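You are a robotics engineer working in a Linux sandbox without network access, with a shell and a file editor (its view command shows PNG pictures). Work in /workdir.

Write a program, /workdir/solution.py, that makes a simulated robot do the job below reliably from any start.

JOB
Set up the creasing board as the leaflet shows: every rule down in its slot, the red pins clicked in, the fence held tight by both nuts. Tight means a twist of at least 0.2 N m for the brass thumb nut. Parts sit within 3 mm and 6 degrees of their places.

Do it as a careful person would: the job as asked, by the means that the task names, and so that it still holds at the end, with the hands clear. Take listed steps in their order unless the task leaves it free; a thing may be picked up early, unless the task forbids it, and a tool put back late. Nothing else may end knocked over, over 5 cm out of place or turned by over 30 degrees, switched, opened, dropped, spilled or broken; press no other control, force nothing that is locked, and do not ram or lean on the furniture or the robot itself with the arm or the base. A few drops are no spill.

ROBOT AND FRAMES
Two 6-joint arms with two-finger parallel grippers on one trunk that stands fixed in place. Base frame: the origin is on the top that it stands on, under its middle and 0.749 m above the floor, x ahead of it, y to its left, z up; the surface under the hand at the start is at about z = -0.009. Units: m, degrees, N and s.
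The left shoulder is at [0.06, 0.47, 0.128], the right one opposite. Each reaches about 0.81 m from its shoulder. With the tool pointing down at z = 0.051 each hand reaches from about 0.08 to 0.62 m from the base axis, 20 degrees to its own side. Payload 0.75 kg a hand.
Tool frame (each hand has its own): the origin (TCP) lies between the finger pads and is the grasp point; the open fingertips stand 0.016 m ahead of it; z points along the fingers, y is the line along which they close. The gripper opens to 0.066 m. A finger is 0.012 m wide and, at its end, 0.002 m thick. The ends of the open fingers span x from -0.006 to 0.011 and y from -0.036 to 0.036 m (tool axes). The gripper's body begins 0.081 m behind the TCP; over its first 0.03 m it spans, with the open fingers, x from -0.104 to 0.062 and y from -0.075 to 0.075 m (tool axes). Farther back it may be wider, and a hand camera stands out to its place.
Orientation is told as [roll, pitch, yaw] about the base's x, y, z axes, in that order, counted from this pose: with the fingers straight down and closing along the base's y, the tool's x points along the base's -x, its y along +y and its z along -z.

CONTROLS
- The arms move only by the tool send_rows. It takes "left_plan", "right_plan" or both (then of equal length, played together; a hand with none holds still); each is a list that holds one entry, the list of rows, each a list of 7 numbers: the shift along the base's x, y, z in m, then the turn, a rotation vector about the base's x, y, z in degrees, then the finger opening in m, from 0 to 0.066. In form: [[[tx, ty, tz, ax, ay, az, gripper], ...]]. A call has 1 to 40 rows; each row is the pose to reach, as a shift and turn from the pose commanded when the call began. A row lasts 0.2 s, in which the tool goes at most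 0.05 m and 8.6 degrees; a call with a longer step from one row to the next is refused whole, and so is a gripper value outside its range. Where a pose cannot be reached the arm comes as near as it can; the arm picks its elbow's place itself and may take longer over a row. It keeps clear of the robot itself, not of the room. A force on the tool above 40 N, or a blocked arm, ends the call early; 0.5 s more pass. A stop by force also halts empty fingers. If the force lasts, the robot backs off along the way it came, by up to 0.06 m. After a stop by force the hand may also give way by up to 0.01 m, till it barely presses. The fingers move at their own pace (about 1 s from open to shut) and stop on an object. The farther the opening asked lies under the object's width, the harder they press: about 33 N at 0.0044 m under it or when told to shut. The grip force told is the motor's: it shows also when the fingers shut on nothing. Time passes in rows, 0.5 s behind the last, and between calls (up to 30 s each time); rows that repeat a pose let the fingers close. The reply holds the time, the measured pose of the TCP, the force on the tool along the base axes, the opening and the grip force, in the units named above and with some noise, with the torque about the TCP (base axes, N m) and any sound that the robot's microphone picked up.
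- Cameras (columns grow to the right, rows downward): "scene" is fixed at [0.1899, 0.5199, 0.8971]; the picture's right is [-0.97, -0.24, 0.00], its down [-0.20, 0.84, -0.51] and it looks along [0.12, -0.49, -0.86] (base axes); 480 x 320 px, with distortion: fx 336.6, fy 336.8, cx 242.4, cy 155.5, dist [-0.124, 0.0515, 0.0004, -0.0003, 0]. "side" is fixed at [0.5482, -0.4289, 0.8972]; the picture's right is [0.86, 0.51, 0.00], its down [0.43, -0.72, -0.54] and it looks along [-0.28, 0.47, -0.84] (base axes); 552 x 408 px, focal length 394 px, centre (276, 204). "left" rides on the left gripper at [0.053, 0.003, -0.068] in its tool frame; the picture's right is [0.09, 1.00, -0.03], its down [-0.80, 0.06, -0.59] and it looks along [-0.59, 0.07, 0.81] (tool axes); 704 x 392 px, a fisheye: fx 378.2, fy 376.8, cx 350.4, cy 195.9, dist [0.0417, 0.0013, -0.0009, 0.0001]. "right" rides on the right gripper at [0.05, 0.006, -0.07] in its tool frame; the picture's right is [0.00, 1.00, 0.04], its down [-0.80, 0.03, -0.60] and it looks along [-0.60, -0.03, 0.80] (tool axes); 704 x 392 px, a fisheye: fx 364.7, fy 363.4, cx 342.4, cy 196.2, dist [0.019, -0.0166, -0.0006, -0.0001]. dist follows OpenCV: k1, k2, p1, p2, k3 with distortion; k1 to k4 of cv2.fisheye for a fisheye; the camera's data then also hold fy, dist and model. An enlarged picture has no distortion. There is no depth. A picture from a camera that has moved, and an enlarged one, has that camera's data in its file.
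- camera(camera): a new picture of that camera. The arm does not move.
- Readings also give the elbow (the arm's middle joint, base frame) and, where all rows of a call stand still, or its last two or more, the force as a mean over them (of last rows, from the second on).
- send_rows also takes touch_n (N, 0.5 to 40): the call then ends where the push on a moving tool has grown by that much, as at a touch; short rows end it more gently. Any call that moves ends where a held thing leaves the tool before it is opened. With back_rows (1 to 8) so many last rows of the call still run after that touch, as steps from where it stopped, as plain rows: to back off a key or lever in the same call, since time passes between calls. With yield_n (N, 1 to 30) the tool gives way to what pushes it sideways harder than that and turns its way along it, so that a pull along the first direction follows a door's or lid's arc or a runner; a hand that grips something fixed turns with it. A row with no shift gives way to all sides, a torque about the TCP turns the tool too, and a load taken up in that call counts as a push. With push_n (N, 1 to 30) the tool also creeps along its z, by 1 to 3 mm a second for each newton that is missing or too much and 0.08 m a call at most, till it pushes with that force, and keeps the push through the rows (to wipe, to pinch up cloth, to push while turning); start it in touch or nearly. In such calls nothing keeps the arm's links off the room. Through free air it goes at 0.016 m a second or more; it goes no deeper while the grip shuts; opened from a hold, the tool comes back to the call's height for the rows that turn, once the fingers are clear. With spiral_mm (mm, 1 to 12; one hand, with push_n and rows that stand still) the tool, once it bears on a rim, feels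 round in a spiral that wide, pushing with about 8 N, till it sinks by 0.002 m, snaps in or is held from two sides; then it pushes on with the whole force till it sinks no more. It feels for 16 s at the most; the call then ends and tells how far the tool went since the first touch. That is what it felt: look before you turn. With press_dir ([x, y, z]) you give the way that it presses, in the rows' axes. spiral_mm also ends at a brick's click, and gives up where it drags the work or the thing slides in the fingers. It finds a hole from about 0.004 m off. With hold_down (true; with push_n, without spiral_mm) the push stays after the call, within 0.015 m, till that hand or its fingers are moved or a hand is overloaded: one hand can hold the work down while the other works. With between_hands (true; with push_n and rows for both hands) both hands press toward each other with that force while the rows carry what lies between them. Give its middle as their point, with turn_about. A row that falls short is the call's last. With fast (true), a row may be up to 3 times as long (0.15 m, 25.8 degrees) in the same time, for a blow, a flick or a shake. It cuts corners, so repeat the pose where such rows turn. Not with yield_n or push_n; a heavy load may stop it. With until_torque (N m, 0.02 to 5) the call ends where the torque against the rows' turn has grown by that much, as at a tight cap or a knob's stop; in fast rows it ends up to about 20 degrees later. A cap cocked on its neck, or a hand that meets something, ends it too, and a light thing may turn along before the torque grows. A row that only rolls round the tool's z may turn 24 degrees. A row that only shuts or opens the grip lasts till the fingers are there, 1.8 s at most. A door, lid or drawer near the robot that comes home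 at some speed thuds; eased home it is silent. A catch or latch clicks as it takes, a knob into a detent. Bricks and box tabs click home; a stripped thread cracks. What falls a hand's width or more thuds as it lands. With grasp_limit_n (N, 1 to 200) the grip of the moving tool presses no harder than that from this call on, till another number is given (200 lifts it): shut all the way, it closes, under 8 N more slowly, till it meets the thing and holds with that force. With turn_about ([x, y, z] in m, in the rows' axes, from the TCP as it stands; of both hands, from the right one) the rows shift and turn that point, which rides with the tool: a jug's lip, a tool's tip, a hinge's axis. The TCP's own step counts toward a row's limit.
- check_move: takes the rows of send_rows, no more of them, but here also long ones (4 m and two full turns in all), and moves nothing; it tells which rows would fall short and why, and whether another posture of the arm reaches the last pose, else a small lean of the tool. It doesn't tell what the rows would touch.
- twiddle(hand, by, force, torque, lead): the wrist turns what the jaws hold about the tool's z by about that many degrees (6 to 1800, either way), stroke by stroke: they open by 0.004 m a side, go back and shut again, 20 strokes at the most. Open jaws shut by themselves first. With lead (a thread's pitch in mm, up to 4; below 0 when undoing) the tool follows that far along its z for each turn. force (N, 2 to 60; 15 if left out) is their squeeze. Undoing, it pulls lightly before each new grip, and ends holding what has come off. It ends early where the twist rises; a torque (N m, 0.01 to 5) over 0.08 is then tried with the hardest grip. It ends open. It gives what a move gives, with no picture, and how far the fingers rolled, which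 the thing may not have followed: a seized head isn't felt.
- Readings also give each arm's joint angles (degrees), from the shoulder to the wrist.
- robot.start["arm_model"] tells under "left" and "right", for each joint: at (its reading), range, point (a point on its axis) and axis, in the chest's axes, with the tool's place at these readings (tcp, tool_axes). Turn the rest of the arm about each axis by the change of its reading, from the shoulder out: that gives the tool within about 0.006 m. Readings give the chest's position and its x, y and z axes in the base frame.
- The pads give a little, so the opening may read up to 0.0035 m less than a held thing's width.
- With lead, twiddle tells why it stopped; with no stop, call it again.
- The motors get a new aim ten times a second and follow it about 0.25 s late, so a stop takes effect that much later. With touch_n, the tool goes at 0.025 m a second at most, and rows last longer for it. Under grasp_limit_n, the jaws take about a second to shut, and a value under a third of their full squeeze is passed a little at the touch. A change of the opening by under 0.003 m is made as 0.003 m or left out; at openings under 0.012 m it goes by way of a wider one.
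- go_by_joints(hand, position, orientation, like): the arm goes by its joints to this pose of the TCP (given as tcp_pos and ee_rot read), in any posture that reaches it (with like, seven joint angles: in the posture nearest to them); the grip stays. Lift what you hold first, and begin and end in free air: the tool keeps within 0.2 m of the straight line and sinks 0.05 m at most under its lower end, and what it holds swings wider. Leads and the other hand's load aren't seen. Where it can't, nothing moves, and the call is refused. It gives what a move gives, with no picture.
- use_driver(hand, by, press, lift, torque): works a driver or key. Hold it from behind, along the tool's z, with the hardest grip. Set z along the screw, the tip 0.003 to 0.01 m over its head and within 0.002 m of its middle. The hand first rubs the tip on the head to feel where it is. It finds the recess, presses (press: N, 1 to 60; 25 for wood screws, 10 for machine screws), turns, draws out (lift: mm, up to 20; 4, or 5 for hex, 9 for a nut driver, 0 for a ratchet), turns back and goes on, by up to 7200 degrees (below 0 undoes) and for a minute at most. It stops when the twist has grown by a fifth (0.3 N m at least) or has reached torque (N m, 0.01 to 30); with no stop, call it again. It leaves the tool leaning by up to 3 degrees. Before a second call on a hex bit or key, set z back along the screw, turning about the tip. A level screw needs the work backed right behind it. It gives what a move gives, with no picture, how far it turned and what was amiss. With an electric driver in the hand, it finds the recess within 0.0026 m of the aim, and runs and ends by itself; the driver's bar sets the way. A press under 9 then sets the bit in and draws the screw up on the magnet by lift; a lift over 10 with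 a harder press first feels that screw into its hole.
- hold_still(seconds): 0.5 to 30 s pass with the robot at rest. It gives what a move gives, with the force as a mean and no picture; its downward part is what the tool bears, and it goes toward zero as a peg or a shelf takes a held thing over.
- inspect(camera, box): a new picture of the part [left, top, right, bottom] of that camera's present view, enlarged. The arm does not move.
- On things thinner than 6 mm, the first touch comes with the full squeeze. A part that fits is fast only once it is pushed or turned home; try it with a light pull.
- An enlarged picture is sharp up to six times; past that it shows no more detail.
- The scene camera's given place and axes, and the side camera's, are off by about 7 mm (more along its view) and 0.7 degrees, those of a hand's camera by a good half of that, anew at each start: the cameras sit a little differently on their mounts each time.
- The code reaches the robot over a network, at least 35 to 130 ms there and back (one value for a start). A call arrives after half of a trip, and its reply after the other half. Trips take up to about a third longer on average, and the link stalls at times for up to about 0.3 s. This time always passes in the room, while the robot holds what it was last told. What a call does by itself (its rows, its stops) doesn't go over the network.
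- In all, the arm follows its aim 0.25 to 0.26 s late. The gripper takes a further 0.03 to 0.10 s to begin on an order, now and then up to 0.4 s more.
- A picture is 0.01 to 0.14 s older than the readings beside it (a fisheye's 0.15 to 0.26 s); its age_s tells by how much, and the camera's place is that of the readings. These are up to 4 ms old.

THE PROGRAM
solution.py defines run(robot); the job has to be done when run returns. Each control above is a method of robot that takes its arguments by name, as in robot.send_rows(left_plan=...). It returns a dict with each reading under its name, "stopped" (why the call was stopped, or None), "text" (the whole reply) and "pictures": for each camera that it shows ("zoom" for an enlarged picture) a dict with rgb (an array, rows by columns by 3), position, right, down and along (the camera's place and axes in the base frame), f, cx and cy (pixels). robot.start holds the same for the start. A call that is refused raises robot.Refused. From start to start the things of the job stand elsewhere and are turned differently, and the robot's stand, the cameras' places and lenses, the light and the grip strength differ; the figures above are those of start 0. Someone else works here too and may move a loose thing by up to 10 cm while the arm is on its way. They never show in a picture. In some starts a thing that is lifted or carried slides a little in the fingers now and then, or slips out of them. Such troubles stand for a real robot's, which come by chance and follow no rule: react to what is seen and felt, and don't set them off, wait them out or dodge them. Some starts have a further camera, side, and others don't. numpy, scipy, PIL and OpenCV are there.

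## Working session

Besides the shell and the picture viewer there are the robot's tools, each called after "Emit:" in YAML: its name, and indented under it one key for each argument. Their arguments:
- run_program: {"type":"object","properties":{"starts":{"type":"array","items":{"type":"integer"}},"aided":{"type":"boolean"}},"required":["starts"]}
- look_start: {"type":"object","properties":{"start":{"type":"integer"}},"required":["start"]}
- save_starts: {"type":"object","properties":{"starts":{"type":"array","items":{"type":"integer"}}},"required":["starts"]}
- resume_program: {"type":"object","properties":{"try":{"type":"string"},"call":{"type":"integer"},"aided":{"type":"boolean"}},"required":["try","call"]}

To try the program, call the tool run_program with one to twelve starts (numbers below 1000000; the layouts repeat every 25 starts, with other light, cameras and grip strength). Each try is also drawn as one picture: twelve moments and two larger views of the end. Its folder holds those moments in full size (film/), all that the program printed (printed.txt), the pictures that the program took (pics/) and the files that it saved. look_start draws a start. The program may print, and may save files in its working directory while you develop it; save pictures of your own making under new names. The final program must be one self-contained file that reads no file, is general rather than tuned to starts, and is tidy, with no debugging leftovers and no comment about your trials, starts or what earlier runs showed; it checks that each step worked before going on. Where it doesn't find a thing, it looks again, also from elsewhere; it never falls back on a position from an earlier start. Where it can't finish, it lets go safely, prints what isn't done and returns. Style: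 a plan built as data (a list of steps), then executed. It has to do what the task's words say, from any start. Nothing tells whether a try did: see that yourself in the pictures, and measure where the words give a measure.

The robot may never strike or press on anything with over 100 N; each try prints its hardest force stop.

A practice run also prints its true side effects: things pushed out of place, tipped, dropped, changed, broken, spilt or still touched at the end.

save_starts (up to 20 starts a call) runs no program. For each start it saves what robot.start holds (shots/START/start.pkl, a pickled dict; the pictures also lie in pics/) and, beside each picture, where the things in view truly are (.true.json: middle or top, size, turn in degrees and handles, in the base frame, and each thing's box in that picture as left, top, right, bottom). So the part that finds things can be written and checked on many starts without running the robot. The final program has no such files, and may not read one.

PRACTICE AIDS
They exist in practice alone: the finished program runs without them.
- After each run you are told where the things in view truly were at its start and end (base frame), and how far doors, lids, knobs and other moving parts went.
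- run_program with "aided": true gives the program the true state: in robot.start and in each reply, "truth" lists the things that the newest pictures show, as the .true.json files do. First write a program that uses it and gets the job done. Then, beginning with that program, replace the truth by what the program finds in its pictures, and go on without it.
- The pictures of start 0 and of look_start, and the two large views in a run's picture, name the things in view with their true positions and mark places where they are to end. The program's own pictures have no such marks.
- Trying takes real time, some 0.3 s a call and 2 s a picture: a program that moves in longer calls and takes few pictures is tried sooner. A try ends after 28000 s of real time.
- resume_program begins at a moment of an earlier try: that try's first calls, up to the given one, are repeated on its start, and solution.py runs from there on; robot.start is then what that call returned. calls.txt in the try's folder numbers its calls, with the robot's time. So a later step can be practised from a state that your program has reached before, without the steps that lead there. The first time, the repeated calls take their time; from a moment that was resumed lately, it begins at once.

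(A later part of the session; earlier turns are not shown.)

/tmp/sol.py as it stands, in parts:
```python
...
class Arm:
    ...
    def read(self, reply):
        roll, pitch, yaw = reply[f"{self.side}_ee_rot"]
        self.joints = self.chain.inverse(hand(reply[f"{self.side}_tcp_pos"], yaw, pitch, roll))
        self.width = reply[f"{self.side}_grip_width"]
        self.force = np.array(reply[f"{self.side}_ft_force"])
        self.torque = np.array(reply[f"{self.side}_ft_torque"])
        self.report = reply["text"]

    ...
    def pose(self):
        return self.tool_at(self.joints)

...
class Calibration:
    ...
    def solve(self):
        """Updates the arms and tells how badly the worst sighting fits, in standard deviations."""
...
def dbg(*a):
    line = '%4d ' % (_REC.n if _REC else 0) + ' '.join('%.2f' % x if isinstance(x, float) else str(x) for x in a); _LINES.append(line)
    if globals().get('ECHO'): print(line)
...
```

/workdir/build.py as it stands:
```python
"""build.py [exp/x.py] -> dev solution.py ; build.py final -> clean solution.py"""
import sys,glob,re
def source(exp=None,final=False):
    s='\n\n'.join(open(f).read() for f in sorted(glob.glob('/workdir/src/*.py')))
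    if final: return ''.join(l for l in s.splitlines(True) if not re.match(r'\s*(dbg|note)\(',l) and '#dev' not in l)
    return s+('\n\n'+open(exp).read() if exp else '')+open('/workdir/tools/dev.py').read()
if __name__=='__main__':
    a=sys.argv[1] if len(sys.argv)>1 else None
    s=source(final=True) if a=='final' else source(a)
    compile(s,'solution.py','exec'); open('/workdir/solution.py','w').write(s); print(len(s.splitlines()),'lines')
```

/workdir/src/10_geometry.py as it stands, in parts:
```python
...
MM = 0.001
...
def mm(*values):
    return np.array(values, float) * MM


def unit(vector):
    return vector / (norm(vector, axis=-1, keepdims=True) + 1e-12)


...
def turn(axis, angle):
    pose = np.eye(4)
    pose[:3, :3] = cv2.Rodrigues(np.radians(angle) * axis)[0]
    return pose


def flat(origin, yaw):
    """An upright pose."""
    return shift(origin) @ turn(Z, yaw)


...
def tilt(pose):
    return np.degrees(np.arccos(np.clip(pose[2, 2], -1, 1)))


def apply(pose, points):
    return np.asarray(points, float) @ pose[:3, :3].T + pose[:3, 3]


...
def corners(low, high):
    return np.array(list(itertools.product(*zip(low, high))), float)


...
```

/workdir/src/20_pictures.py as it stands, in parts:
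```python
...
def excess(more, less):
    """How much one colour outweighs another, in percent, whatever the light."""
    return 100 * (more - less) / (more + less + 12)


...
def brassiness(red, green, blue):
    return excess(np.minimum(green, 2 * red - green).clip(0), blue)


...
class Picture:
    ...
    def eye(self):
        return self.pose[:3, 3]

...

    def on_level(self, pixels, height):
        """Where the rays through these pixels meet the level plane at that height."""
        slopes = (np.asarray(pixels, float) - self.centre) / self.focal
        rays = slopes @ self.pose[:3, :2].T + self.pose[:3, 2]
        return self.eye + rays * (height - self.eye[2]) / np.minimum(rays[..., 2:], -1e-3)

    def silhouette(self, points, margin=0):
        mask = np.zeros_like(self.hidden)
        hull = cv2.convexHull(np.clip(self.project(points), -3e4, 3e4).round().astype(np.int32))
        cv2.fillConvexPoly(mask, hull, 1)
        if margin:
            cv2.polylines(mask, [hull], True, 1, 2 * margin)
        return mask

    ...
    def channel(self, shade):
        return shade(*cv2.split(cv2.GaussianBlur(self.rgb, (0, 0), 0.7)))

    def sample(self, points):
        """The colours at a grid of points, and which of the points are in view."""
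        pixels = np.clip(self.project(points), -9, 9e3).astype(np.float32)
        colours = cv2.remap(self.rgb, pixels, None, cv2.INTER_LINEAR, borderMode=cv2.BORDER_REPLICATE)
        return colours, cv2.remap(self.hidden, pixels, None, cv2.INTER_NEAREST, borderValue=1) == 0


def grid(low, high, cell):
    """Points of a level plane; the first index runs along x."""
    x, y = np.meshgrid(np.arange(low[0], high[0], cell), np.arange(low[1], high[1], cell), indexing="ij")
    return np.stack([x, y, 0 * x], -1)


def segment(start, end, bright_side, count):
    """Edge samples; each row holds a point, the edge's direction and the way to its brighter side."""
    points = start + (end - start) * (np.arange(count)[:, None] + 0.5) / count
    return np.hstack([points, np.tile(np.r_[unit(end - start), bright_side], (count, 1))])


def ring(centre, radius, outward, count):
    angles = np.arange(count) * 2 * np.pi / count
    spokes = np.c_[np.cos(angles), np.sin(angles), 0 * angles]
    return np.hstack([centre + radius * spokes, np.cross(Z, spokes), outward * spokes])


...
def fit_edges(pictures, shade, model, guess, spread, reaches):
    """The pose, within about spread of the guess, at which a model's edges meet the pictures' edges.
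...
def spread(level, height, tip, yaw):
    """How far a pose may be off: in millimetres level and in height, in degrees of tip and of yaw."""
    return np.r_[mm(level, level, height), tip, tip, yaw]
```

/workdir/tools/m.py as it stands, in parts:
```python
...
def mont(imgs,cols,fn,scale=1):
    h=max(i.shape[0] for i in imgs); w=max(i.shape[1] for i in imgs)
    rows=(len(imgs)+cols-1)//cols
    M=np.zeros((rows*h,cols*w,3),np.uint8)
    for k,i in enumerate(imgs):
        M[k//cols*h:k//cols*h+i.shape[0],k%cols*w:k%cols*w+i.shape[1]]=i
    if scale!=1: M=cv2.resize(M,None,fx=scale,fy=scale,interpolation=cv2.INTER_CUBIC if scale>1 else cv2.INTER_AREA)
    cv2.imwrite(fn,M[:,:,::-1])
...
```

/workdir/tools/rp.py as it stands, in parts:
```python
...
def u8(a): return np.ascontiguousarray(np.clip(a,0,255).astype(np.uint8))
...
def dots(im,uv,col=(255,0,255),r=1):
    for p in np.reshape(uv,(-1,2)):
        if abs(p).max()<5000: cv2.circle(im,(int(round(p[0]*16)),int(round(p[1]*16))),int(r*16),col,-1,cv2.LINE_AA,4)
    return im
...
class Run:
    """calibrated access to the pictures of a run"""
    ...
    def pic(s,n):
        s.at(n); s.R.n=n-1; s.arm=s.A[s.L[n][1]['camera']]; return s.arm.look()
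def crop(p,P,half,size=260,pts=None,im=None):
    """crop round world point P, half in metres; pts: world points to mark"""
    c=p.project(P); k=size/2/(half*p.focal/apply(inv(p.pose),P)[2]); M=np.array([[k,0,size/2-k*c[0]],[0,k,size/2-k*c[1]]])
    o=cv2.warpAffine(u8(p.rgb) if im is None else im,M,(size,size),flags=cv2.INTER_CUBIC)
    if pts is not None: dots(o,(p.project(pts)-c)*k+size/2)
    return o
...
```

Emit:
run_program:
  starts: [10,17,19]
  aided: true

```text
start 10: the program ran to its end; ended at 151 s after 88 calls; force stops 0; side effects: none; picture: runs/017_start10/film.png
truly, at the start (base frame, m): creasing board middle [0.371, 0.054, 0.02], turned -92.0 degrees; long creasing rule middle [0.329, 0.307, 0.017], turned 76.0 degrees; long creasing rule middle [0.296, 0.315, 0.017], turned 76.0 degrees; medium creasing rule middle [0.27, 0.353, 0.017], turned 76.0 degrees; medium creasing rule middle [0.223, 0.303, 0.017], turned 76.0 degrees; short creasing rule middle [0.248, 0.265, 0.017], turned 76.0 degrees; short creasing rule middle [0.244, 0.39, 0.017], turned 76.0 degrees; short creasing rule middle [0.207, 0.379, 0.017], turned 76.0 degrees; short creasing rule middle [0.187, 0.301, 0.017], turned 76.0 degrees; blue fence bar middle [0.374, -0.166, 0.007], turned 179.0 degrees; red side pin middle [0.352, -0.271, 0.005], turned 69.0 degrees; brass thumb nut middle [0.217, -0.201, 0.005], turned -38.0 degrees; red side pin middle [0.482, -0.268, 0.005], turned -75.0 degrees; brass thumb nut middle [0.28, -0.247, 0.005], turned 141.0 degrees; pin holder middle [0.36, -0.229, 0.007], turned 85.0 degrees; slotted rule holder middle [0.262, 0.324, 0.006], turned -104.0 degrees
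truly, at the end (base frame, m): creasing board middle [0.371, 0.054, 0.02], turned -92.0 degrees; long creasing rule middle [0.329, 0.307, 0.017], turned 76.0 degrees; long creasing rule middle [0.296, 0.315, 0.017], turned 76.0 degrees; medium creasing rule middle [0.27, 0.353, 0.017], turned 76.0 degrees; medium creasing rule middle [0.223, 0.303, 0.017], turned 76.0 degrees; short creasing rule middle [0.248, 0.265, 0.017], turned 76.0 degrees; short creasing rule middle [0.244, 0.39, 0.017], turned 76.0 degrees; short creasing rule middle [0.207, 0.379, 0.017], turned 76.0 degrees; short creasing rule middle [0.187, 0.301, 0.017], turned 76.0 degrees; blue fence bar middle [0.374, -0.166, 0.007], turned 179.0 degrees; red side pin middle [0.352, -0.271, 0.005], turned 69.0 degrees; brass thumb nut middle [0.217, -0.201, 0.005], turned -38.0 degrees; red side pin middle [0.482, -0.268, 0.005], turned -75.0 degrees; brass thumb nut middle [0.28, -0.247, 0.005], turned 141.0 degrees; pin holder middle [0.36, -0.229, 0.007], turned 85.0 degrees; green coconut cake middle [0.252, -0.462, 0.022], turned 96.0 degrees

start 17: the program ran to its end; ended at 150 s after 91 calls; force stops 0; side effects: none; picture: runs/017_start17/film.png
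truly, at the start (base frame, m): creasing board middle [0.324, 0.153, 0.014], turned 93.0 degrees; long creasing rule middle [0.431, 0.417, 0.01], turned 74.0 degrees; long creasing rule middle [0.398, 0.426, 0.01], turned 74.0 degrees; medium creasing rule middle [0.374, 0.464, 0.01], turned 74.0 degrees; medium creasing rule middle [0.324, 0.416, 0.01], turned 74.0 degrees; short creasing rule middle [0.349, 0.378, 0.01], turned 74.0 degrees; short creasing rule middle [0.349, 0.502, 0.01], turned 74.0 degrees; short creasing rule middle [0.311, 0.492, 0.01], turned 74.0 degrees; short creasing rule middle [0.289, 0.415, 0.01], turned 74.0 degrees; blue fence bar middle [0.327, -0.035, 0.0], turned 12.0 degrees; red side pin middle [0.323, -0.136, -0.002], turned 175.0 degrees; brass thumb nut middle [0.203, -0.092, -0.002], turned 34.0 degrees; red side pin middle [0.454, -0.106, -0.002], turned -127.0 degrees; brass thumb nut middle [0.223, -0.213, -0.002], turned 108.0 degrees; pin holder middle [0.31, -0.1, 0.016], turned 102.0 degrees; slotted rule holder middle [0.365, 0.436, -0.001], turned -106.0 degrees
truly, at the end (base frame, m): creasing board middle [0.324, 0.153, 0.014], turned 93.0 degrees; long creasing rule middle [0.431, 0.417, 0.01], turned 74.0 degrees; long creasing rule middle [0.398, 0.426, 0.01], turned 74.0 degrees; medium creasing rule middle [0.374, 0.464, 0.01], turned 74.0 degrees; medium creasing rule middle [0.324, 0.416, 0.01], turned 74.0 degrees; short creasing rule middle [0.349, 0.378, 0.01], turned 74.0 degrees; short creasing rule middle [0.349, 0.502, 0.01], turned 74.0 degrees; short creasing rule middle [0.311, 0.492, 0.01], turned 74.0 degrees; short creasing rule middle [0.289, 0.415, 0.01], turned 74.0 degrees; blue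 fence bar middle [0.327, -0.035, 0.0], turned 12.0 degrees; red side pin middle [0.323, -0.136, -0.002], turned 175.0 degrees; brass thumb nut middle [0.203, -0.092, -0.002], turned 34.0 degrees; red side pin middle [0.454, -0.106, -0.002], turned -127.0 degrees; brass thumb nut middle [0.223, -0.213, -0.002], turned 108.0 degrees; green coconut cake middle [0.202, -0.358, 0.016], turned 102.0 degrees; pink layer cake middle [0.264, -0.346, 0.014], turned 102.0 degrees

start 19: the program ran to its end; ended at 155 s after 91 calls; force stops 0; side effects: none; picture: runs/017_start19/film.png
truly, at the start (base frame, m): creasing board middle [0.307, 0.121, 0.018], turned 180.0 degrees; long creasing rule middle [0.342, 0.393, 0.015], turned 77.0 degrees; long creasing rule middle [0.309, 0.401, 0.015], turned 77.0 degrees; medium creasing rule middle [0.283, 0.438, 0.015], turned 77.0 degrees; medium creasing rule middle [0.236, 0.387, 0.015], turned 77.0 degrees; short creasing rule middle [0.263, 0.35, 0.015], turned 77.0 degrees; short creasing rule middle [0.257, 0.475, 0.015], turned 77.0 degrees; short creasing rule middle [0.219, 0.463, 0.015], turned 77.0 degrees; short creasing rule middle [0.201, 0.385, 0.015], turned 77.0 degrees; blue fence bar middle [0.396, -0.044, 0.005], turned 174.0 degrees; red side pin middle [0.334, -0.221, 0.003], turned -112.0 degrees; brass thumb nut middle [0.111, -0.127, 0.003], turned 138.0 degrees; red side pin middle [0.382, -0.134, 0.019], turned 8.0 degrees; brass thumb nut middle [0.373, -0.26, 0.003], turned 70.0 degrees; slotted rule holder middle [0.276, 0.409, 0.004], turned -103.0 degrees; pin holder middle [0.358, -0.14, 0.005], turned -76.0 degrees
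truly, at the end (base frame, m): creasing board middle [0.307, 0.121, 0.018], turned 180.0 degrees; long creasing rule middle [0.342, 0.393, 0.015], turned 77.0 degrees; long creasing rule middle [0.309, 0.401, 0.015], turned 77.0 degrees; medium creasing rule middle [0.283, 0.438, 0.015], turned 77.0 degrees; medium creasing rule middle [0.236, 0.387, 0.015], turned 77.0 degrees; short creasing rule middle [0.263, 0.35, 0.015], turned 77.0 degrees; short creasing rule middle [0.257, 0.475, 0.015], turned 77.0 degrees; short creasing rule middle [0.219, 0.463, 0.015], turned 77.0 degrees; short creasing rule middle [0.201, 0.385, 0.015], turned 77.0 degrees; blue fence bar middle [0.396, -0.044, 0.005], turned 174.0 degrees; red side pin middle [0.334, -0.221, 0.003], turned -112.0 degrees; brass thumb nut middle [0.111, -0.127, 0.003], turned 138.0 degrees; red side pin middle [0.382, -0.134, 0.019], turned 8.0 degrees; brass thumb nut middle [0.373, -0.26, 0.003], turned 70.0 degrees; pin holder middle [0.358, -0.14, 0.005], turned -76.0 degrees; brown cocoa cake middle [0.343, -0.363, 0.02], turned 102.0 degrees
```

```bash
cd /workdir && cat > /tmp/g.py <<'E'
import sys; sys.path.insert(0,'/workdir/tools')
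from rp import *
ims=[]
for s in(10,17,19):
    U=Run(f'017_start{s}'); N=[n for n in U.N if 't' in n][::2]; a=[];b=[]
    for n in N:
        p=U.pic(n['n']); P=np.array(n['t']['centre']); h=0.11 if 'bar' in n['t']['name'] else 0.035
        a.append(crop(p,P,h,230)); b.append(crop(p,P,h,230,im=u8(np.dstack([p.channel(f) for f in(redness,brassiness,blueness)])*4)))
    ims+=[np.hstack(a),np.hstack(b)]
mont(ims,1,'/workdir/v/a.png')
E
python3 /tmp/g.py
```

```text
(no output)
```

View /workdir/v/a.png

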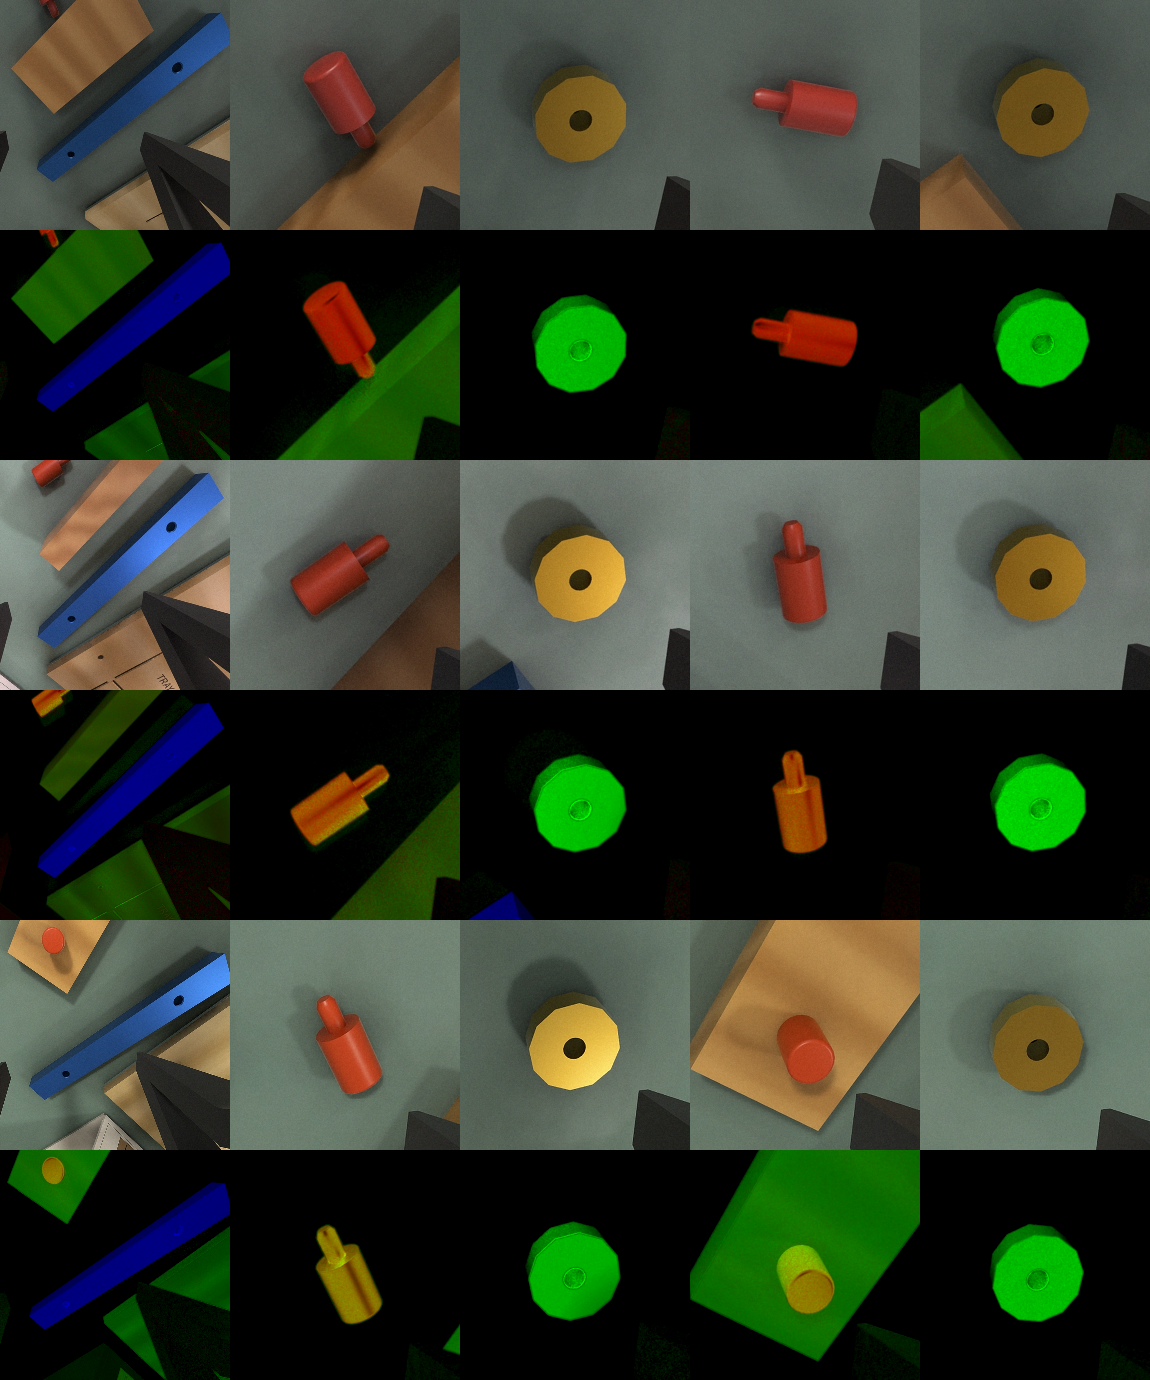

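```bash
cd /workdir && python3 - <<'E'
s=open('/workdir/src/20_pictures.py').read()
s=s.replace("excess(np.minimum(green, 2 * red - green).clip(0), blue)","excess(np.min([green, 2 * red - green, 3 * green - 1.2 * red], 0).clip(0), blue)")
s=s.replace('''    def on_level(self, pixels, height):
        """Where the rays through these pixels meet the level plane at that height."""
        slopes = (np.asarray(pixels, float) - self.centre) / self.focal
        rays = slopes @ self.pose[:3, :2].T + self.pose[:3, 2]
        return self.eye + rays * (height - self.eye[2]) / np.minimum(rays[..., 2:], -1e-3)
''','''    def ray(self, pixel):
        return unit(self.pose[:3, :3] @ np.r_[(pixel - self.centre) / self.focal, 1])
''')
open('/workdir/src/20_pictures.py','w').write(s)
E
cat > src/45_parts.py <<'E'
# --------------------------------------------------------------------------------- the loose parts

def prism(radius, bottom, top, sides=24):
    """Corners of an upright prism (millimetres) with a flat towards y."""
    angles = (np.arange(sides) + 0.5) * 2 * np.pi / sides
    return MM * np.array([(radius * np.sin(a), radius * np.cos(a), z) for a in angles for z in (bottom, top)])


@dataclass(eq=False)
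class Kind:
    """A kind of part. Its frame stands upright in the middle of its bulk, as the part is to end."""
    name: str
    solids: list
    shade: object
    least_shade: float
    period: int
    rests: list

    @property
    def points(self):
        return np.vstack(self.solids)

    @property
    def radius(self):
        return norm(self.points, axis=1).max()

    def outline(self, eye):
        """The edges of the part's silhouette."""
        ahead = unit(-eye)
        axes = np.linalg.svd(ahead[None])[2][1:]

        def flatten(points):
            return np.float32(1000 * (points - eye) @ axes.T / ((points - eye) @ ahead)[:, None])

        loops = [solid[cv2.convexHull(flatten(solid), returnPoints=False)[:, 0]] for solid in self.solids]
        edges = []
        for loop in loops:
            for start, end in zip(loop, np.roll(loop, -1, 0)):
                inward = unit(np.cross(end - start, start - eye))
                inward *= np.sign(inward @ (loop.mean(0) - start))
                edges += list(segment(start, end, inward, int(np.sqrt(norm(end - start) / 0.0004)) + 1))
        edges = np.array(edges)
        inside = [[cv2.pointPolygonTest(flatten(loop), point, True) for point in flatten(edges[:, :3])] for loop in loops]
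        return edges[np.max(inside, 0) < 0.1]

    def mask(self, picture, pose):
        return np.any([picture.silhouette(apply(pose, solid)) for solid in self.solids], 0)


UPRIGHT, ON_SIDE, ON_HEAD = np.eye(4), turn(X, 90), turn(X, 180)
PIN = Kind("red pin", [prism(7, -10, 10), np.vstack([prism(3, -18.5, -10), prism(2, -20, -10)])],
           redness, 20, 15, [ON_SIDE, UPRIGHT, ON_HEAD])
NUT = Kind("thumb nut", [prism(13.46, -7, 7, 12)], brassiness, 30, 30, [UPRIGHT, ON_SIDE])
FENCE = Kind("fence", [corners(mm(-100, -12, -9), mm(100, 12, 9))], blueness, 17, 180, [UPRIGHT, ON_SIDE])


def blob_at(picture, kind, point):
    """The mask of the patch of the part's colour that lies nearest to a point, or None."""
    shade = picture.channel(kind.shade) * (picture.hidden == 0)
    scale = picture.focal / norm(point - picture.eye)
    shade = cv2.GaussianBlur(shade, (0, 0), 0.0003 * scale)
    near = picture.silhouette(point + (kind.radius + 0.004) * prism(1000, -500, 500)) > 0
    if near.sum() < 50:
        return None
    low, high = np.percentile(shade[near], [25, 96])
    count, labels = cv2.connectedComponents(np.uint8(shade > max((max(low, 0) + high) / 2, 0.8 * kind.least_shade)))
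    share = np.bincount(labels[near], minlength=count)[1:]
    return labels == 1 + share.argmax() if share.size and share.max() > (0.007 * scale) ** 2 else None


def overlap(pictures, blobs, kind, pose):
    """How well the part's silhouette at that pose agrees with the blobs, from 0 to 1."""
    masks = [kind.mask(picture, pose) & (picture.hidden == 0) for picture in pictures]
    return np.mean([np.count_nonzero(mask & blob) / np.count_nonzero(mask | blob) for mask, blob in zip(masks, blobs)])


def fit_part(pictures, kind, guess, leeway, reach=0.004):
    pixels = reach * pictures[0].focal / norm(guess[:3, 3] - pictures[0].eye)
    return fit_edges(pictures, kind.shade, kind.outline, guess, leeway, np.geomspace(max(pixels, 6), 4, 4).round())


def pose_from_stereo(pictures, kind, point):
    """The pose of the part that two pictures show near a point, or None."""
    blobs = [blob_at(picture, kind, point) for picture in pictures]
    if any(blob is None for blob in blobs):
        return None
    rays = [picture.ray(np.argwhere(blob).mean(0)[::-1]) for picture, blob in zip(pictures, blobs)]
    across = [np.eye(3) - np.outer(ray, ray) for ray in rays]
    middle = np.linalg.solve(sum(across), sum(plane @ picture.eye for plane, picture in zip(across, pictures)))
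    poses = []
    for rest in kind.rests:
        guesses = [flat(middle, yaw) @ rest for yaw in range(0, 360 if rest is ON_SIDE else kind.period, 6)]
        guess = max(guesses, key=lambda pose: overlap(pictures, blobs, kind, pose))
        poses.append(fit_part(pictures, kind, guess, spread(3, 3, 2, 6), 0.002 + 0.08 * kind.radius).pose)
    scores = [overlap(pictures, blobs, kind, pose) for pose in poses]
    dbg('stereo', kind.name, np.array(scores), poses[np.argmax(scores)][:3, 3] * 1000, 'tilt', tilt(poses[np.argmax(scores)]))
    return poses[np.argmax(scores)] if max(scores) > 0.72 else None
E
cat > /tmp/g.py <<'E'
import sys; sys.path.insert(0,'/workdir/tools')
from rp import *
ims=[];fs=[]
for s in(10,17,19):
    U=Run(f'017_start{s}'); N=[n for n in U.N if 't' in n]; print('table',U.table*1000)
    for n,m in zip(N[::2],N[1::2]):
        ps=[U.pic(n['n']),U.pic(m['n'])]; P=np.array(n['t']['centre']); kind={'bar':FENCE,'pin':PIN,'nut':NUT}[n['t']['name'][-3:]]; t=time.time()
        T=pose_from_stereo(ps,kind,P); p=ps[0]
        if kind is FENCE:
            o=u8(p.sample(apply(T,grid((-.105,-.015),(.105,.015),0.00015)+0.009*Z))[0].transpose(1,0,2)); fs.append(o[:200,:1400]); dots(o,np.vstack([(ring(mm(x,0,0),.0035,1,12)[:,:2]+[.105,.015])/.00015 for x in(-60,60)]),(255,255,0)); fs[-1]=o[:200,:1400]
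        elif len(ims)<8: ims.append(crop(p,P,0.02,350,pts=apply(T,kind.outline(apply(inv(T),p.eye))[:,:3])))
print(time.time()-t)
mont([np.vstack([np.hstack(ims[:4]),np.hstack(ims[4:])]+fs[:2])],1,'/workdir/v/a.png')
E
python3 /tmp/g.py
```

```text
table -3.9674190891371386
   0 stereo fence [0.63 0.62] [ 341.71 -160.61  -20.65] tilt 0.53Traceback (most recent call last):
  File "/tmp/g.py", line 10, in <module>
    o=u8(p.sample(apply(T,grid((-.105,-.015),(.105,.015),0.00015)+0.009*Z))[0].transpose(1,0,2)); fs.append(o[:200,:1400]); dots(o,np.vstack([(ring(mm(x,0,0),.0035,1,12)[:,:2]+[.105,.015])/.00015 for x in(-60,60)]),(255,255,0)); fs[-1]=o[:200,:1400]
                  ~~~~~^^^^^^^^^^^^^^^^^^^^^^^^^^^^^^^^^^^^^^^^^^^^^^^^^^^
  File "/tmp/sol.py", line 75, in apply
    return np.asarray(points, float) @ pose[:3, :3].T + pose[:3, 3]
                                       ~~~~^^^^^^^^
TypeError: 'NoneType' object is not subscriptable
```

View /workdir/v/a.png

```text
The path /workdir/v/a.png does not exist. Please provide a valid path.
```

```bash
cd /workdir && ls -la . src exp tools && cat build.py
```

```text
.:
total 80
drwxr-xr-x 10 agent agent  4096 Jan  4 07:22 .
drwxr-xr-x 22 root  root   4096 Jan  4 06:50 ..
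-rw-r--r--  1 agent agent   668 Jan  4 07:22 build.py
drwxr-xr-x  2 agent agent  4096 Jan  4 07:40 exp
drwxr-xr-x  2 agent agent  4096 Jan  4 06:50 pics
drwxr-xr-x 27 agent agent  4096 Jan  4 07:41 runs
drwxr-xr-x 33 agent agent  4096 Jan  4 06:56 shots
-rw-r--r--  1 agent agent 32530 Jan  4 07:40 solution.py
drwxr-xr-x  2 agent agent  4096 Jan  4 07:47 src
drwxr-xr-x  3 agent agent  4096 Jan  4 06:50 start0
drwxr-xr-x  2 agent agent  4096 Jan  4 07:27 tools
drwxr-xr-x  2 agent agent  4096 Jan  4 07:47 v

exp:
total 28
drwxr-xr-x  2 agent agent 4096 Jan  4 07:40 .
drwxr-xr-x 10 agent agent 4096 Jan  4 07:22 ..
-rw-r--r--  1 agent agent 1207 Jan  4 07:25 cal.py
-rw-r--r--  1 agent agent  719 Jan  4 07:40 close.py
-rw-r--r--  1 agent agent  701 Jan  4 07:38 desc.py
-rw-r--r--  1 agent agent 2654 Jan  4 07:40 rule.py
-rw-r--r--  1 agent agent  349 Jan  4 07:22 survey.py

src:
total 60
drwxr-xr-x  2 agent agent 4096 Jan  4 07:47 .
drwxr-xr-x 10 agent agent 4096 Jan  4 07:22 ..
-rw-r--r--  1 agent agent 4293 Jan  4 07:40 10_geometry.py
-rw-r--r--  1 agent agent 6671 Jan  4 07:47 20_pictures.py
-rw-r--r--  1 agent agent 8705 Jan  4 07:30 30_arm.py
-rw-r--r--  1 agent agent 4111 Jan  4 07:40 40_board.py
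-rw-r--r--  1 agent agent 4779 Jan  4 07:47 45_parts.py
-rw-r--r--  1 agent agent 5927 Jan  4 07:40 50_calibration.py

tools:
total 52
drwxr-xr-x  2 agent agent 4096 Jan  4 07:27 .
drwxr-xr-x 10 agent agent 4096 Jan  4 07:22 ..
-rw-r--r--  1 agent agent 1352 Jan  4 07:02 am.py
-rw-r--r--  1 agent agent 3559 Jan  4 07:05 base.py
-rw-r--r--  1 agent agent 4572 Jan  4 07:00 bfit.py
-rw-r--r--  1 agent agent 1286 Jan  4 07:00 cam.py
-rw-r--r--  1 agent agent 1877 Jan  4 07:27 dev.py
-rw-r--r--  1 agent agent 1519 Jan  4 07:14 jj.py
-rw-r--r--  1 agent agent 1503 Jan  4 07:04 m.py
-rw-r--r--  1 agent agent 4293 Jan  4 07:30 rp.py
-rw-r--r--  1 agent agent  712 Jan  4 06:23 tr.py
"""build.py [exp/x.py] -> dev solution.py ; build.py final -> clean solution.py"""
import sys,glob,re
def source(exp=None,final=False):
    s='\n\n'.join(open(f).read() for f in sorted(glob.glob('/workdir/src/*.py')))
    if final: return ''.join(l for l in s.splitlines(True) if not re.match(r'\s*(dbg|note)\(',l) and '#dev' not in l)
    return s+('\n\n'+open(exp).read() if exp else '')+open('/workdir/tools/dev.py').read()
if __name__=='__main__':
    a=sys.argv[1] if len(sys.argv)>1 else None
    s=source(final=True) if a=='final' else source(a)
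    compile(s,'solution.py','exec'); open('/workdir/solution.py','w').write(s); print(len(s.splitlines()),'lines')
```

```bash
cd /workdir && cat src/10_geometry.py src/20_pictures.py
```

```text
"""Sets up the creasing board in the leaflet's order: rules, red pins, fence, thumb nuts.

Each arm is first calibrated from pictures of the board and of its own fingers. The plan, a list of
steps, is then carried out: every part is found, taken, set in its place and checked by camera.
Lengths are in metres and angles in degrees; a pose is a 4 x 4 matrix in the base frame.
"""
import itertools
import time
from dataclasses import dataclass, field

import cv2
import numpy as np
from numpy.linalg import inv, norm
from scipy import ndimage

MM = 0.001
X, Y, Z = np.eye(3)


class Trouble(Exception):
    """Something did not work; the step that raised it may be tried again."""


# ---------------------------------------------------------------------------------------- geometry

def mm(*values):
    return np.array(values, float) * MM


def unit(vector):
    return vector / (norm(vector, axis=-1, keepdims=True) + 1e-12)


def wrap(angle, period=360.0):
    return (angle + period / 2) % period - period / 2


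def shift(vector):
    pose = np.eye(4)
    pose[:3, 3] = vector
    return pose


def twist(motion):
    """The pose for a shift and a rotation vector."""
    pose = shift(motion[:3])
    pose[:3, :3] = cv2.Rodrigues(np.radians(motion[3:]))[0]
    return pose


def untwist(pose):
    return np.r_[pose[:3, 3], np.degrees(cv2.Rodrigues(pose[:3, :3])[0][:, 0])]


def turn(axis, angle):
    pose = np.eye(4)
    pose[:3, :3] = cv2.Rodrigues(np.radians(angle) * axis)[0]
    return pose


def flat(origin, yaw):
    """An upright pose."""
    return shift(origin) @ turn(Z, yaw)


def heading(vector):
    return np.degrees(np.arctan2(vector[1], vector[0]))


def tilt(pose):
    return np.degrees(np.arccos(np.clip(pose[2, 2], -1, 1)))


def apply(pose, points):
    return np.asarray(points, float) @ pose[:3, :3].T + pose[:3, 3]


def difference(goal, pose):
    """The shift and the rotation vector, both in base axes, that take a pose to the goal."""
    return np.r_[goal[:3, 3] - pose[:3, 3], untwist(goal @ inv(pose))[3:]]


def corners(low, high):
    return np.array(list(itertools.product(*zip(low, high))), float)


# -------------------------------------------------------------------------------------- kinematics

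DOWN = turn(Y, 180)
UPPER_ARM = np.array([0.06, 0.0, 0.3])
FOREARM = 0.3
HAND = 0.2
JOINT_LOW = np.array([-170, -60, 29, -120, 8, -170])
JOINT_HIGH = np.array([170, 68, 172, 120, 123, 170])


class Chain:
    """The nominal links of one arm."""

    def __init__(self, shoulder):
        self.shoulder = np.array(shoulder, float)

    def frames(self, joints):
        waist = flat(self.shoulder, joints[0])
        upper = waist @ turn(Y, joints[1])
        elbow = upper @ shift(UPPER_ARM) @ turn(Y, joints[2] - 90)
        roll = elbow @ shift(FOREARM * X) @ turn(X, joints[3])
        wrist = roll @ turn(Y, joints[4])
        tool = wrist @ shift(HAND * X) @ turn(X, joints[5]) @ turn(Y, 90)
        return waist, upper, elbow, roll, wrist, tool

    def forward(self, joints):
        return self.frames(joints)[-1]

    def jacobian(self, joints):
        frames = self.frames(joints)
        axes = np.array([pose[:3, index] for pose, index in zip(frames, (2, 1, 1, 0, 1, 2))])
        levers = np.array([frames[-1][:3, 3] - pose[:3, 3] for pose in frames])
        return np.hstack([np.radians(np.cross(axes, levers)), axes]).T

    def inverse(self, pose):
        """Joint angles with the elbow up; a pose that is too far gives a straight elbow."""
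        wrist = pose[:3, 3] - HAND * pose[:3, 2] - self.shoulder
        upper, crank = norm(UPPER_ARM), heading(UPPER_ARM[[2, 0]])
        cosine = (wrist @ wrist - upper ** 2 - FOREARM ** 2) / (2 * upper * FOREARM)
        bend = np.arccos(np.clip(cosine, -1, 1))
        rise = heading([norm(wrist[:2]), wrist[2]])
        rise += heading([upper + FOREARM * np.cos(bend), FOREARM * np.sin(bend)])
        bend = np.degrees(bend)
        rest = turn(Y, rise - bend) @ turn(Z, -heading(wrist)) @ pose @ turn(Y, -90)
        return np.array([heading(wrist), 90 - crank - rise, bend + crank,
                         heading([-rest[2, 0], rest[1, 0]]),
                         np.degrees(np.arccos(np.clip(rest[0, 0], -1, 1))),
                         heading([rest[0, 2], rest[0, 1]])])
# ---------------------------------------------------------------------------------------- pictures

EDGE_NOISE = 0.5


def woodiness(red, green, blue):
    return red - 0.8 * blue


def brightness(red, green, blue):
    return (red + green + blue) / 3


def excess(more, less):
    """How much one colour outweighs another, in percent, whatever the light."""
    return 100 * (more - less) / (more + less + 12)


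def redness(red, green, blue):
    return excess(red, np.maximum(blue, 1.6 * green - 0.6 * blue))


def brassiness(red, green, blue):
    return excess(np.min([green, 2 * red - green, 3 * green - 1.2 * red], 0).clip(0), blue)


def blueness(red, green, blue):
    return excess(blue, np.maximum(red, (red + 3 * green) / 4))


def camera_pose(data):
    pose = shift(data["position"])
    left, _, right = np.linalg.svd(np.column_stack([data["right"], data["down"], data["along"]]))
    pose[:3, :3] = left @ right
    return pose


class Picture:
    """An enlarged (pinhole) picture, its true pose and the pixels that are not to be trusted."""

    def __init__(self, data, pose, joints):
        self.rgb = data["rgb"].astype(np.float32)
        self.focal = data["f"]
        self.centre = np.array([data["cx"] - 0.5, data["cy"] - 0.15])
        self.pose = pose
        self.joints = joints
        self.hidden = np.zeros(self.rgb.shape[:2], np.uint8)

    @property
    def eye(self):
        return self.pose[:3, 3]

    def project(self, points):
        local = apply(inv(self.pose), points)
        return local[..., :2] / np.maximum(local[..., 2:], MM) * self.focal + self.centre

    def ray(self, pixel):
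        return unit(self.pose[:3, :3] @ np.r_[(pixel - self.centre) / self.focal, 1])

    def silhouette(self, points, margin=0):
        mask = np.zeros_like(self.hidden)
        hull = cv2.convexHull(np.clip(self.project(points), -3e4, 3e4).round().astype(np.int32))
        cv2.fillConvexPoly(mask, hull, 1)
        if margin:
            cv2.polylines(mask, [hull], True, 1, 2 * margin)
        return mask

    def hide(self, points, margin=3):
        self.hidden |= self.silhouette(points, margin)

    def channel(self, shade):
        return shade(*cv2.split(cv2.GaussianBlur(self.rgb, (0, 0), 0.7)))

    def sample(self, points):
        """The colours at a grid of points, and which of the points are in view."""
        pixels = np.clip(self.project(points), -9, 9e3).astype(np.float32)
        colours = cv2.remap(self.rgb, pixels, None, cv2.INTER_LINEAR, borderMode=cv2.BORDER_REPLICATE)
        return colours, cv2.remap(self.hidden, pixels, None, cv2.INTER_NEAREST, borderValue=1) == 0


def grid(low, high, cell):
    """Points of a level plane; the first index runs along x."""
    x, y = np.meshgrid(np.arange(low[0], high[0], cell), np.arange(low[1], high[1], cell), indexing="ij")
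    return np.stack([x, y, 0 * x], -1)


def segment(start, end, bright_side, count):
    """Edge samples; each row holds a point, the edge's direction and the way to its brighter side."""
    points = start + (end - start) * (np.arange(count)[:, None] + 0.5) / count
    return np.hstack([points, np.tile(np.r_[unit(end - start), bright_side], (count, 1))])


def ring(centre, radius, outward, count):
    angles = np.arange(count) * 2 * np.pi / count
    spokes = np.c_[np.cos(angles), np.sin(angles), 0 * angles]
    return np.hstack([centre + radius * spokes, np.cross(Z, spokes), outward * spokes])


def trace(picture, image, pose, edges, reach):
    """Looks for the edges within reach (pixels) of where the pose puts them.

    Gives, for each sample in view, its offset (NaN if there is no edge) and how the sample's pixel
    moves across the edge as the pose is twisted.
    """
    points, tangents, sides = edges[:, :3], edges[:, 3:6], edges[:, 6:]

    def drift(directions):
        return (picture.project(apply(pose, points + 1e-5 * directions)) - pixels) / 1e-5

    pixels = picture.project(apply(pose, points))
    along = unit(drift(tangents))
    across = along[:, ::-1] * [-1, 1]
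    across *= np.sign((drift(sides) * across).sum(1, keepdims=True))
    steps = np.arange(-reach - 1, reach + 1.01, 0.5)
    probes = (pixels[:, None, None] + steps[:, None, None] * across[:, None, None]
              + np.array([[-1.0], [0.0], [1.0]]) * along[:, None, None])
    index = [probes[..., 1], probes[..., 0]]
    in_view = ndimage.map_coordinates(picture.hidden, index, order=0, cval=1).max((1, 2)) == 0
    profiles = ndimage.map_coordinates(image, index, order=1).mean(2)
    rises = profiles[:, 2:] - profiles[:, :-2]
    peak = 1 + rises[:, 1:-1].argmax(1)
    before, top, after = (rises[np.arange(len(peak)), peak + k] for k in (-1, 0, 1))
    offsets = steps[1 + peak] + 0.25 * (before - after) / np.minimum(before - 2 * top + after, -1e-6)
    offsets[(top < 2.0) | (top < before) | (top < after)] = np.nan
    slopes = np.stack([(drift(axis) * across).sum(1) for axis in (X, Y, Z)], 1)
    return offsets[in_view], np.hstack([slopes, np.radians(np.cross(points, slopes))])[in_view]


@dataclass
class Fit:
    pose: np.ndarray
    information: np.ndarray
    matched: int
    support: float


def fit_edges(pictures, shade, model, guess, spread, reaches):
    """The pose, within about spread of the guess, at which a model's edges meet the pictures' edges.

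    model(eye) gives the edges that are seen from that point of the model's own frame.
    """
    images = [picture.channel(shade) for picture in pictures]
    prior = np.diag(np.asarray(spread, float) ** -2)
    pose = guess
    for reach in reaches:
        traces = [trace(picture, image, pose, model(apply(inv(pose), picture.eye)), reach)
                  for picture, image in zip(pictures, images)]
        offsets, slopes = (np.concatenate(part) for part in zip(*traces))
        in_view, found = len(offsets), np.isfinite(offsets)
        offsets, slopes = offsets[found], slopes[found]
        pull = prior @ untwist(inv(guess) @ pose)
        step = np.zeros(6)
        for scale in reach / np.array([2, 3, 4, 6, 6, 6]):
            misses = offsets - slopes @ step
            weighted = slopes.T / (1 + (misses / scale) ** 2) ** 2 / max(EDGE_NOISE, scale) ** 2
            information = weighted @ slopes
            step = np.linalg.solve(information + prior, weighted @ offsets - pull)
        pose = pose @ twist(step)
    matched = int((abs(misses) < 1.0).sum())
    return Fit(pose, information, matched, matched / max(in_view, 1))


def spread(level, height, tip, yaw):
    """How far a pose may be off: in millimetres level and in height, in degrees of tip and of yaw."""
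    return np.r_[mm(level, level, height), tip, tip, yaw]
```

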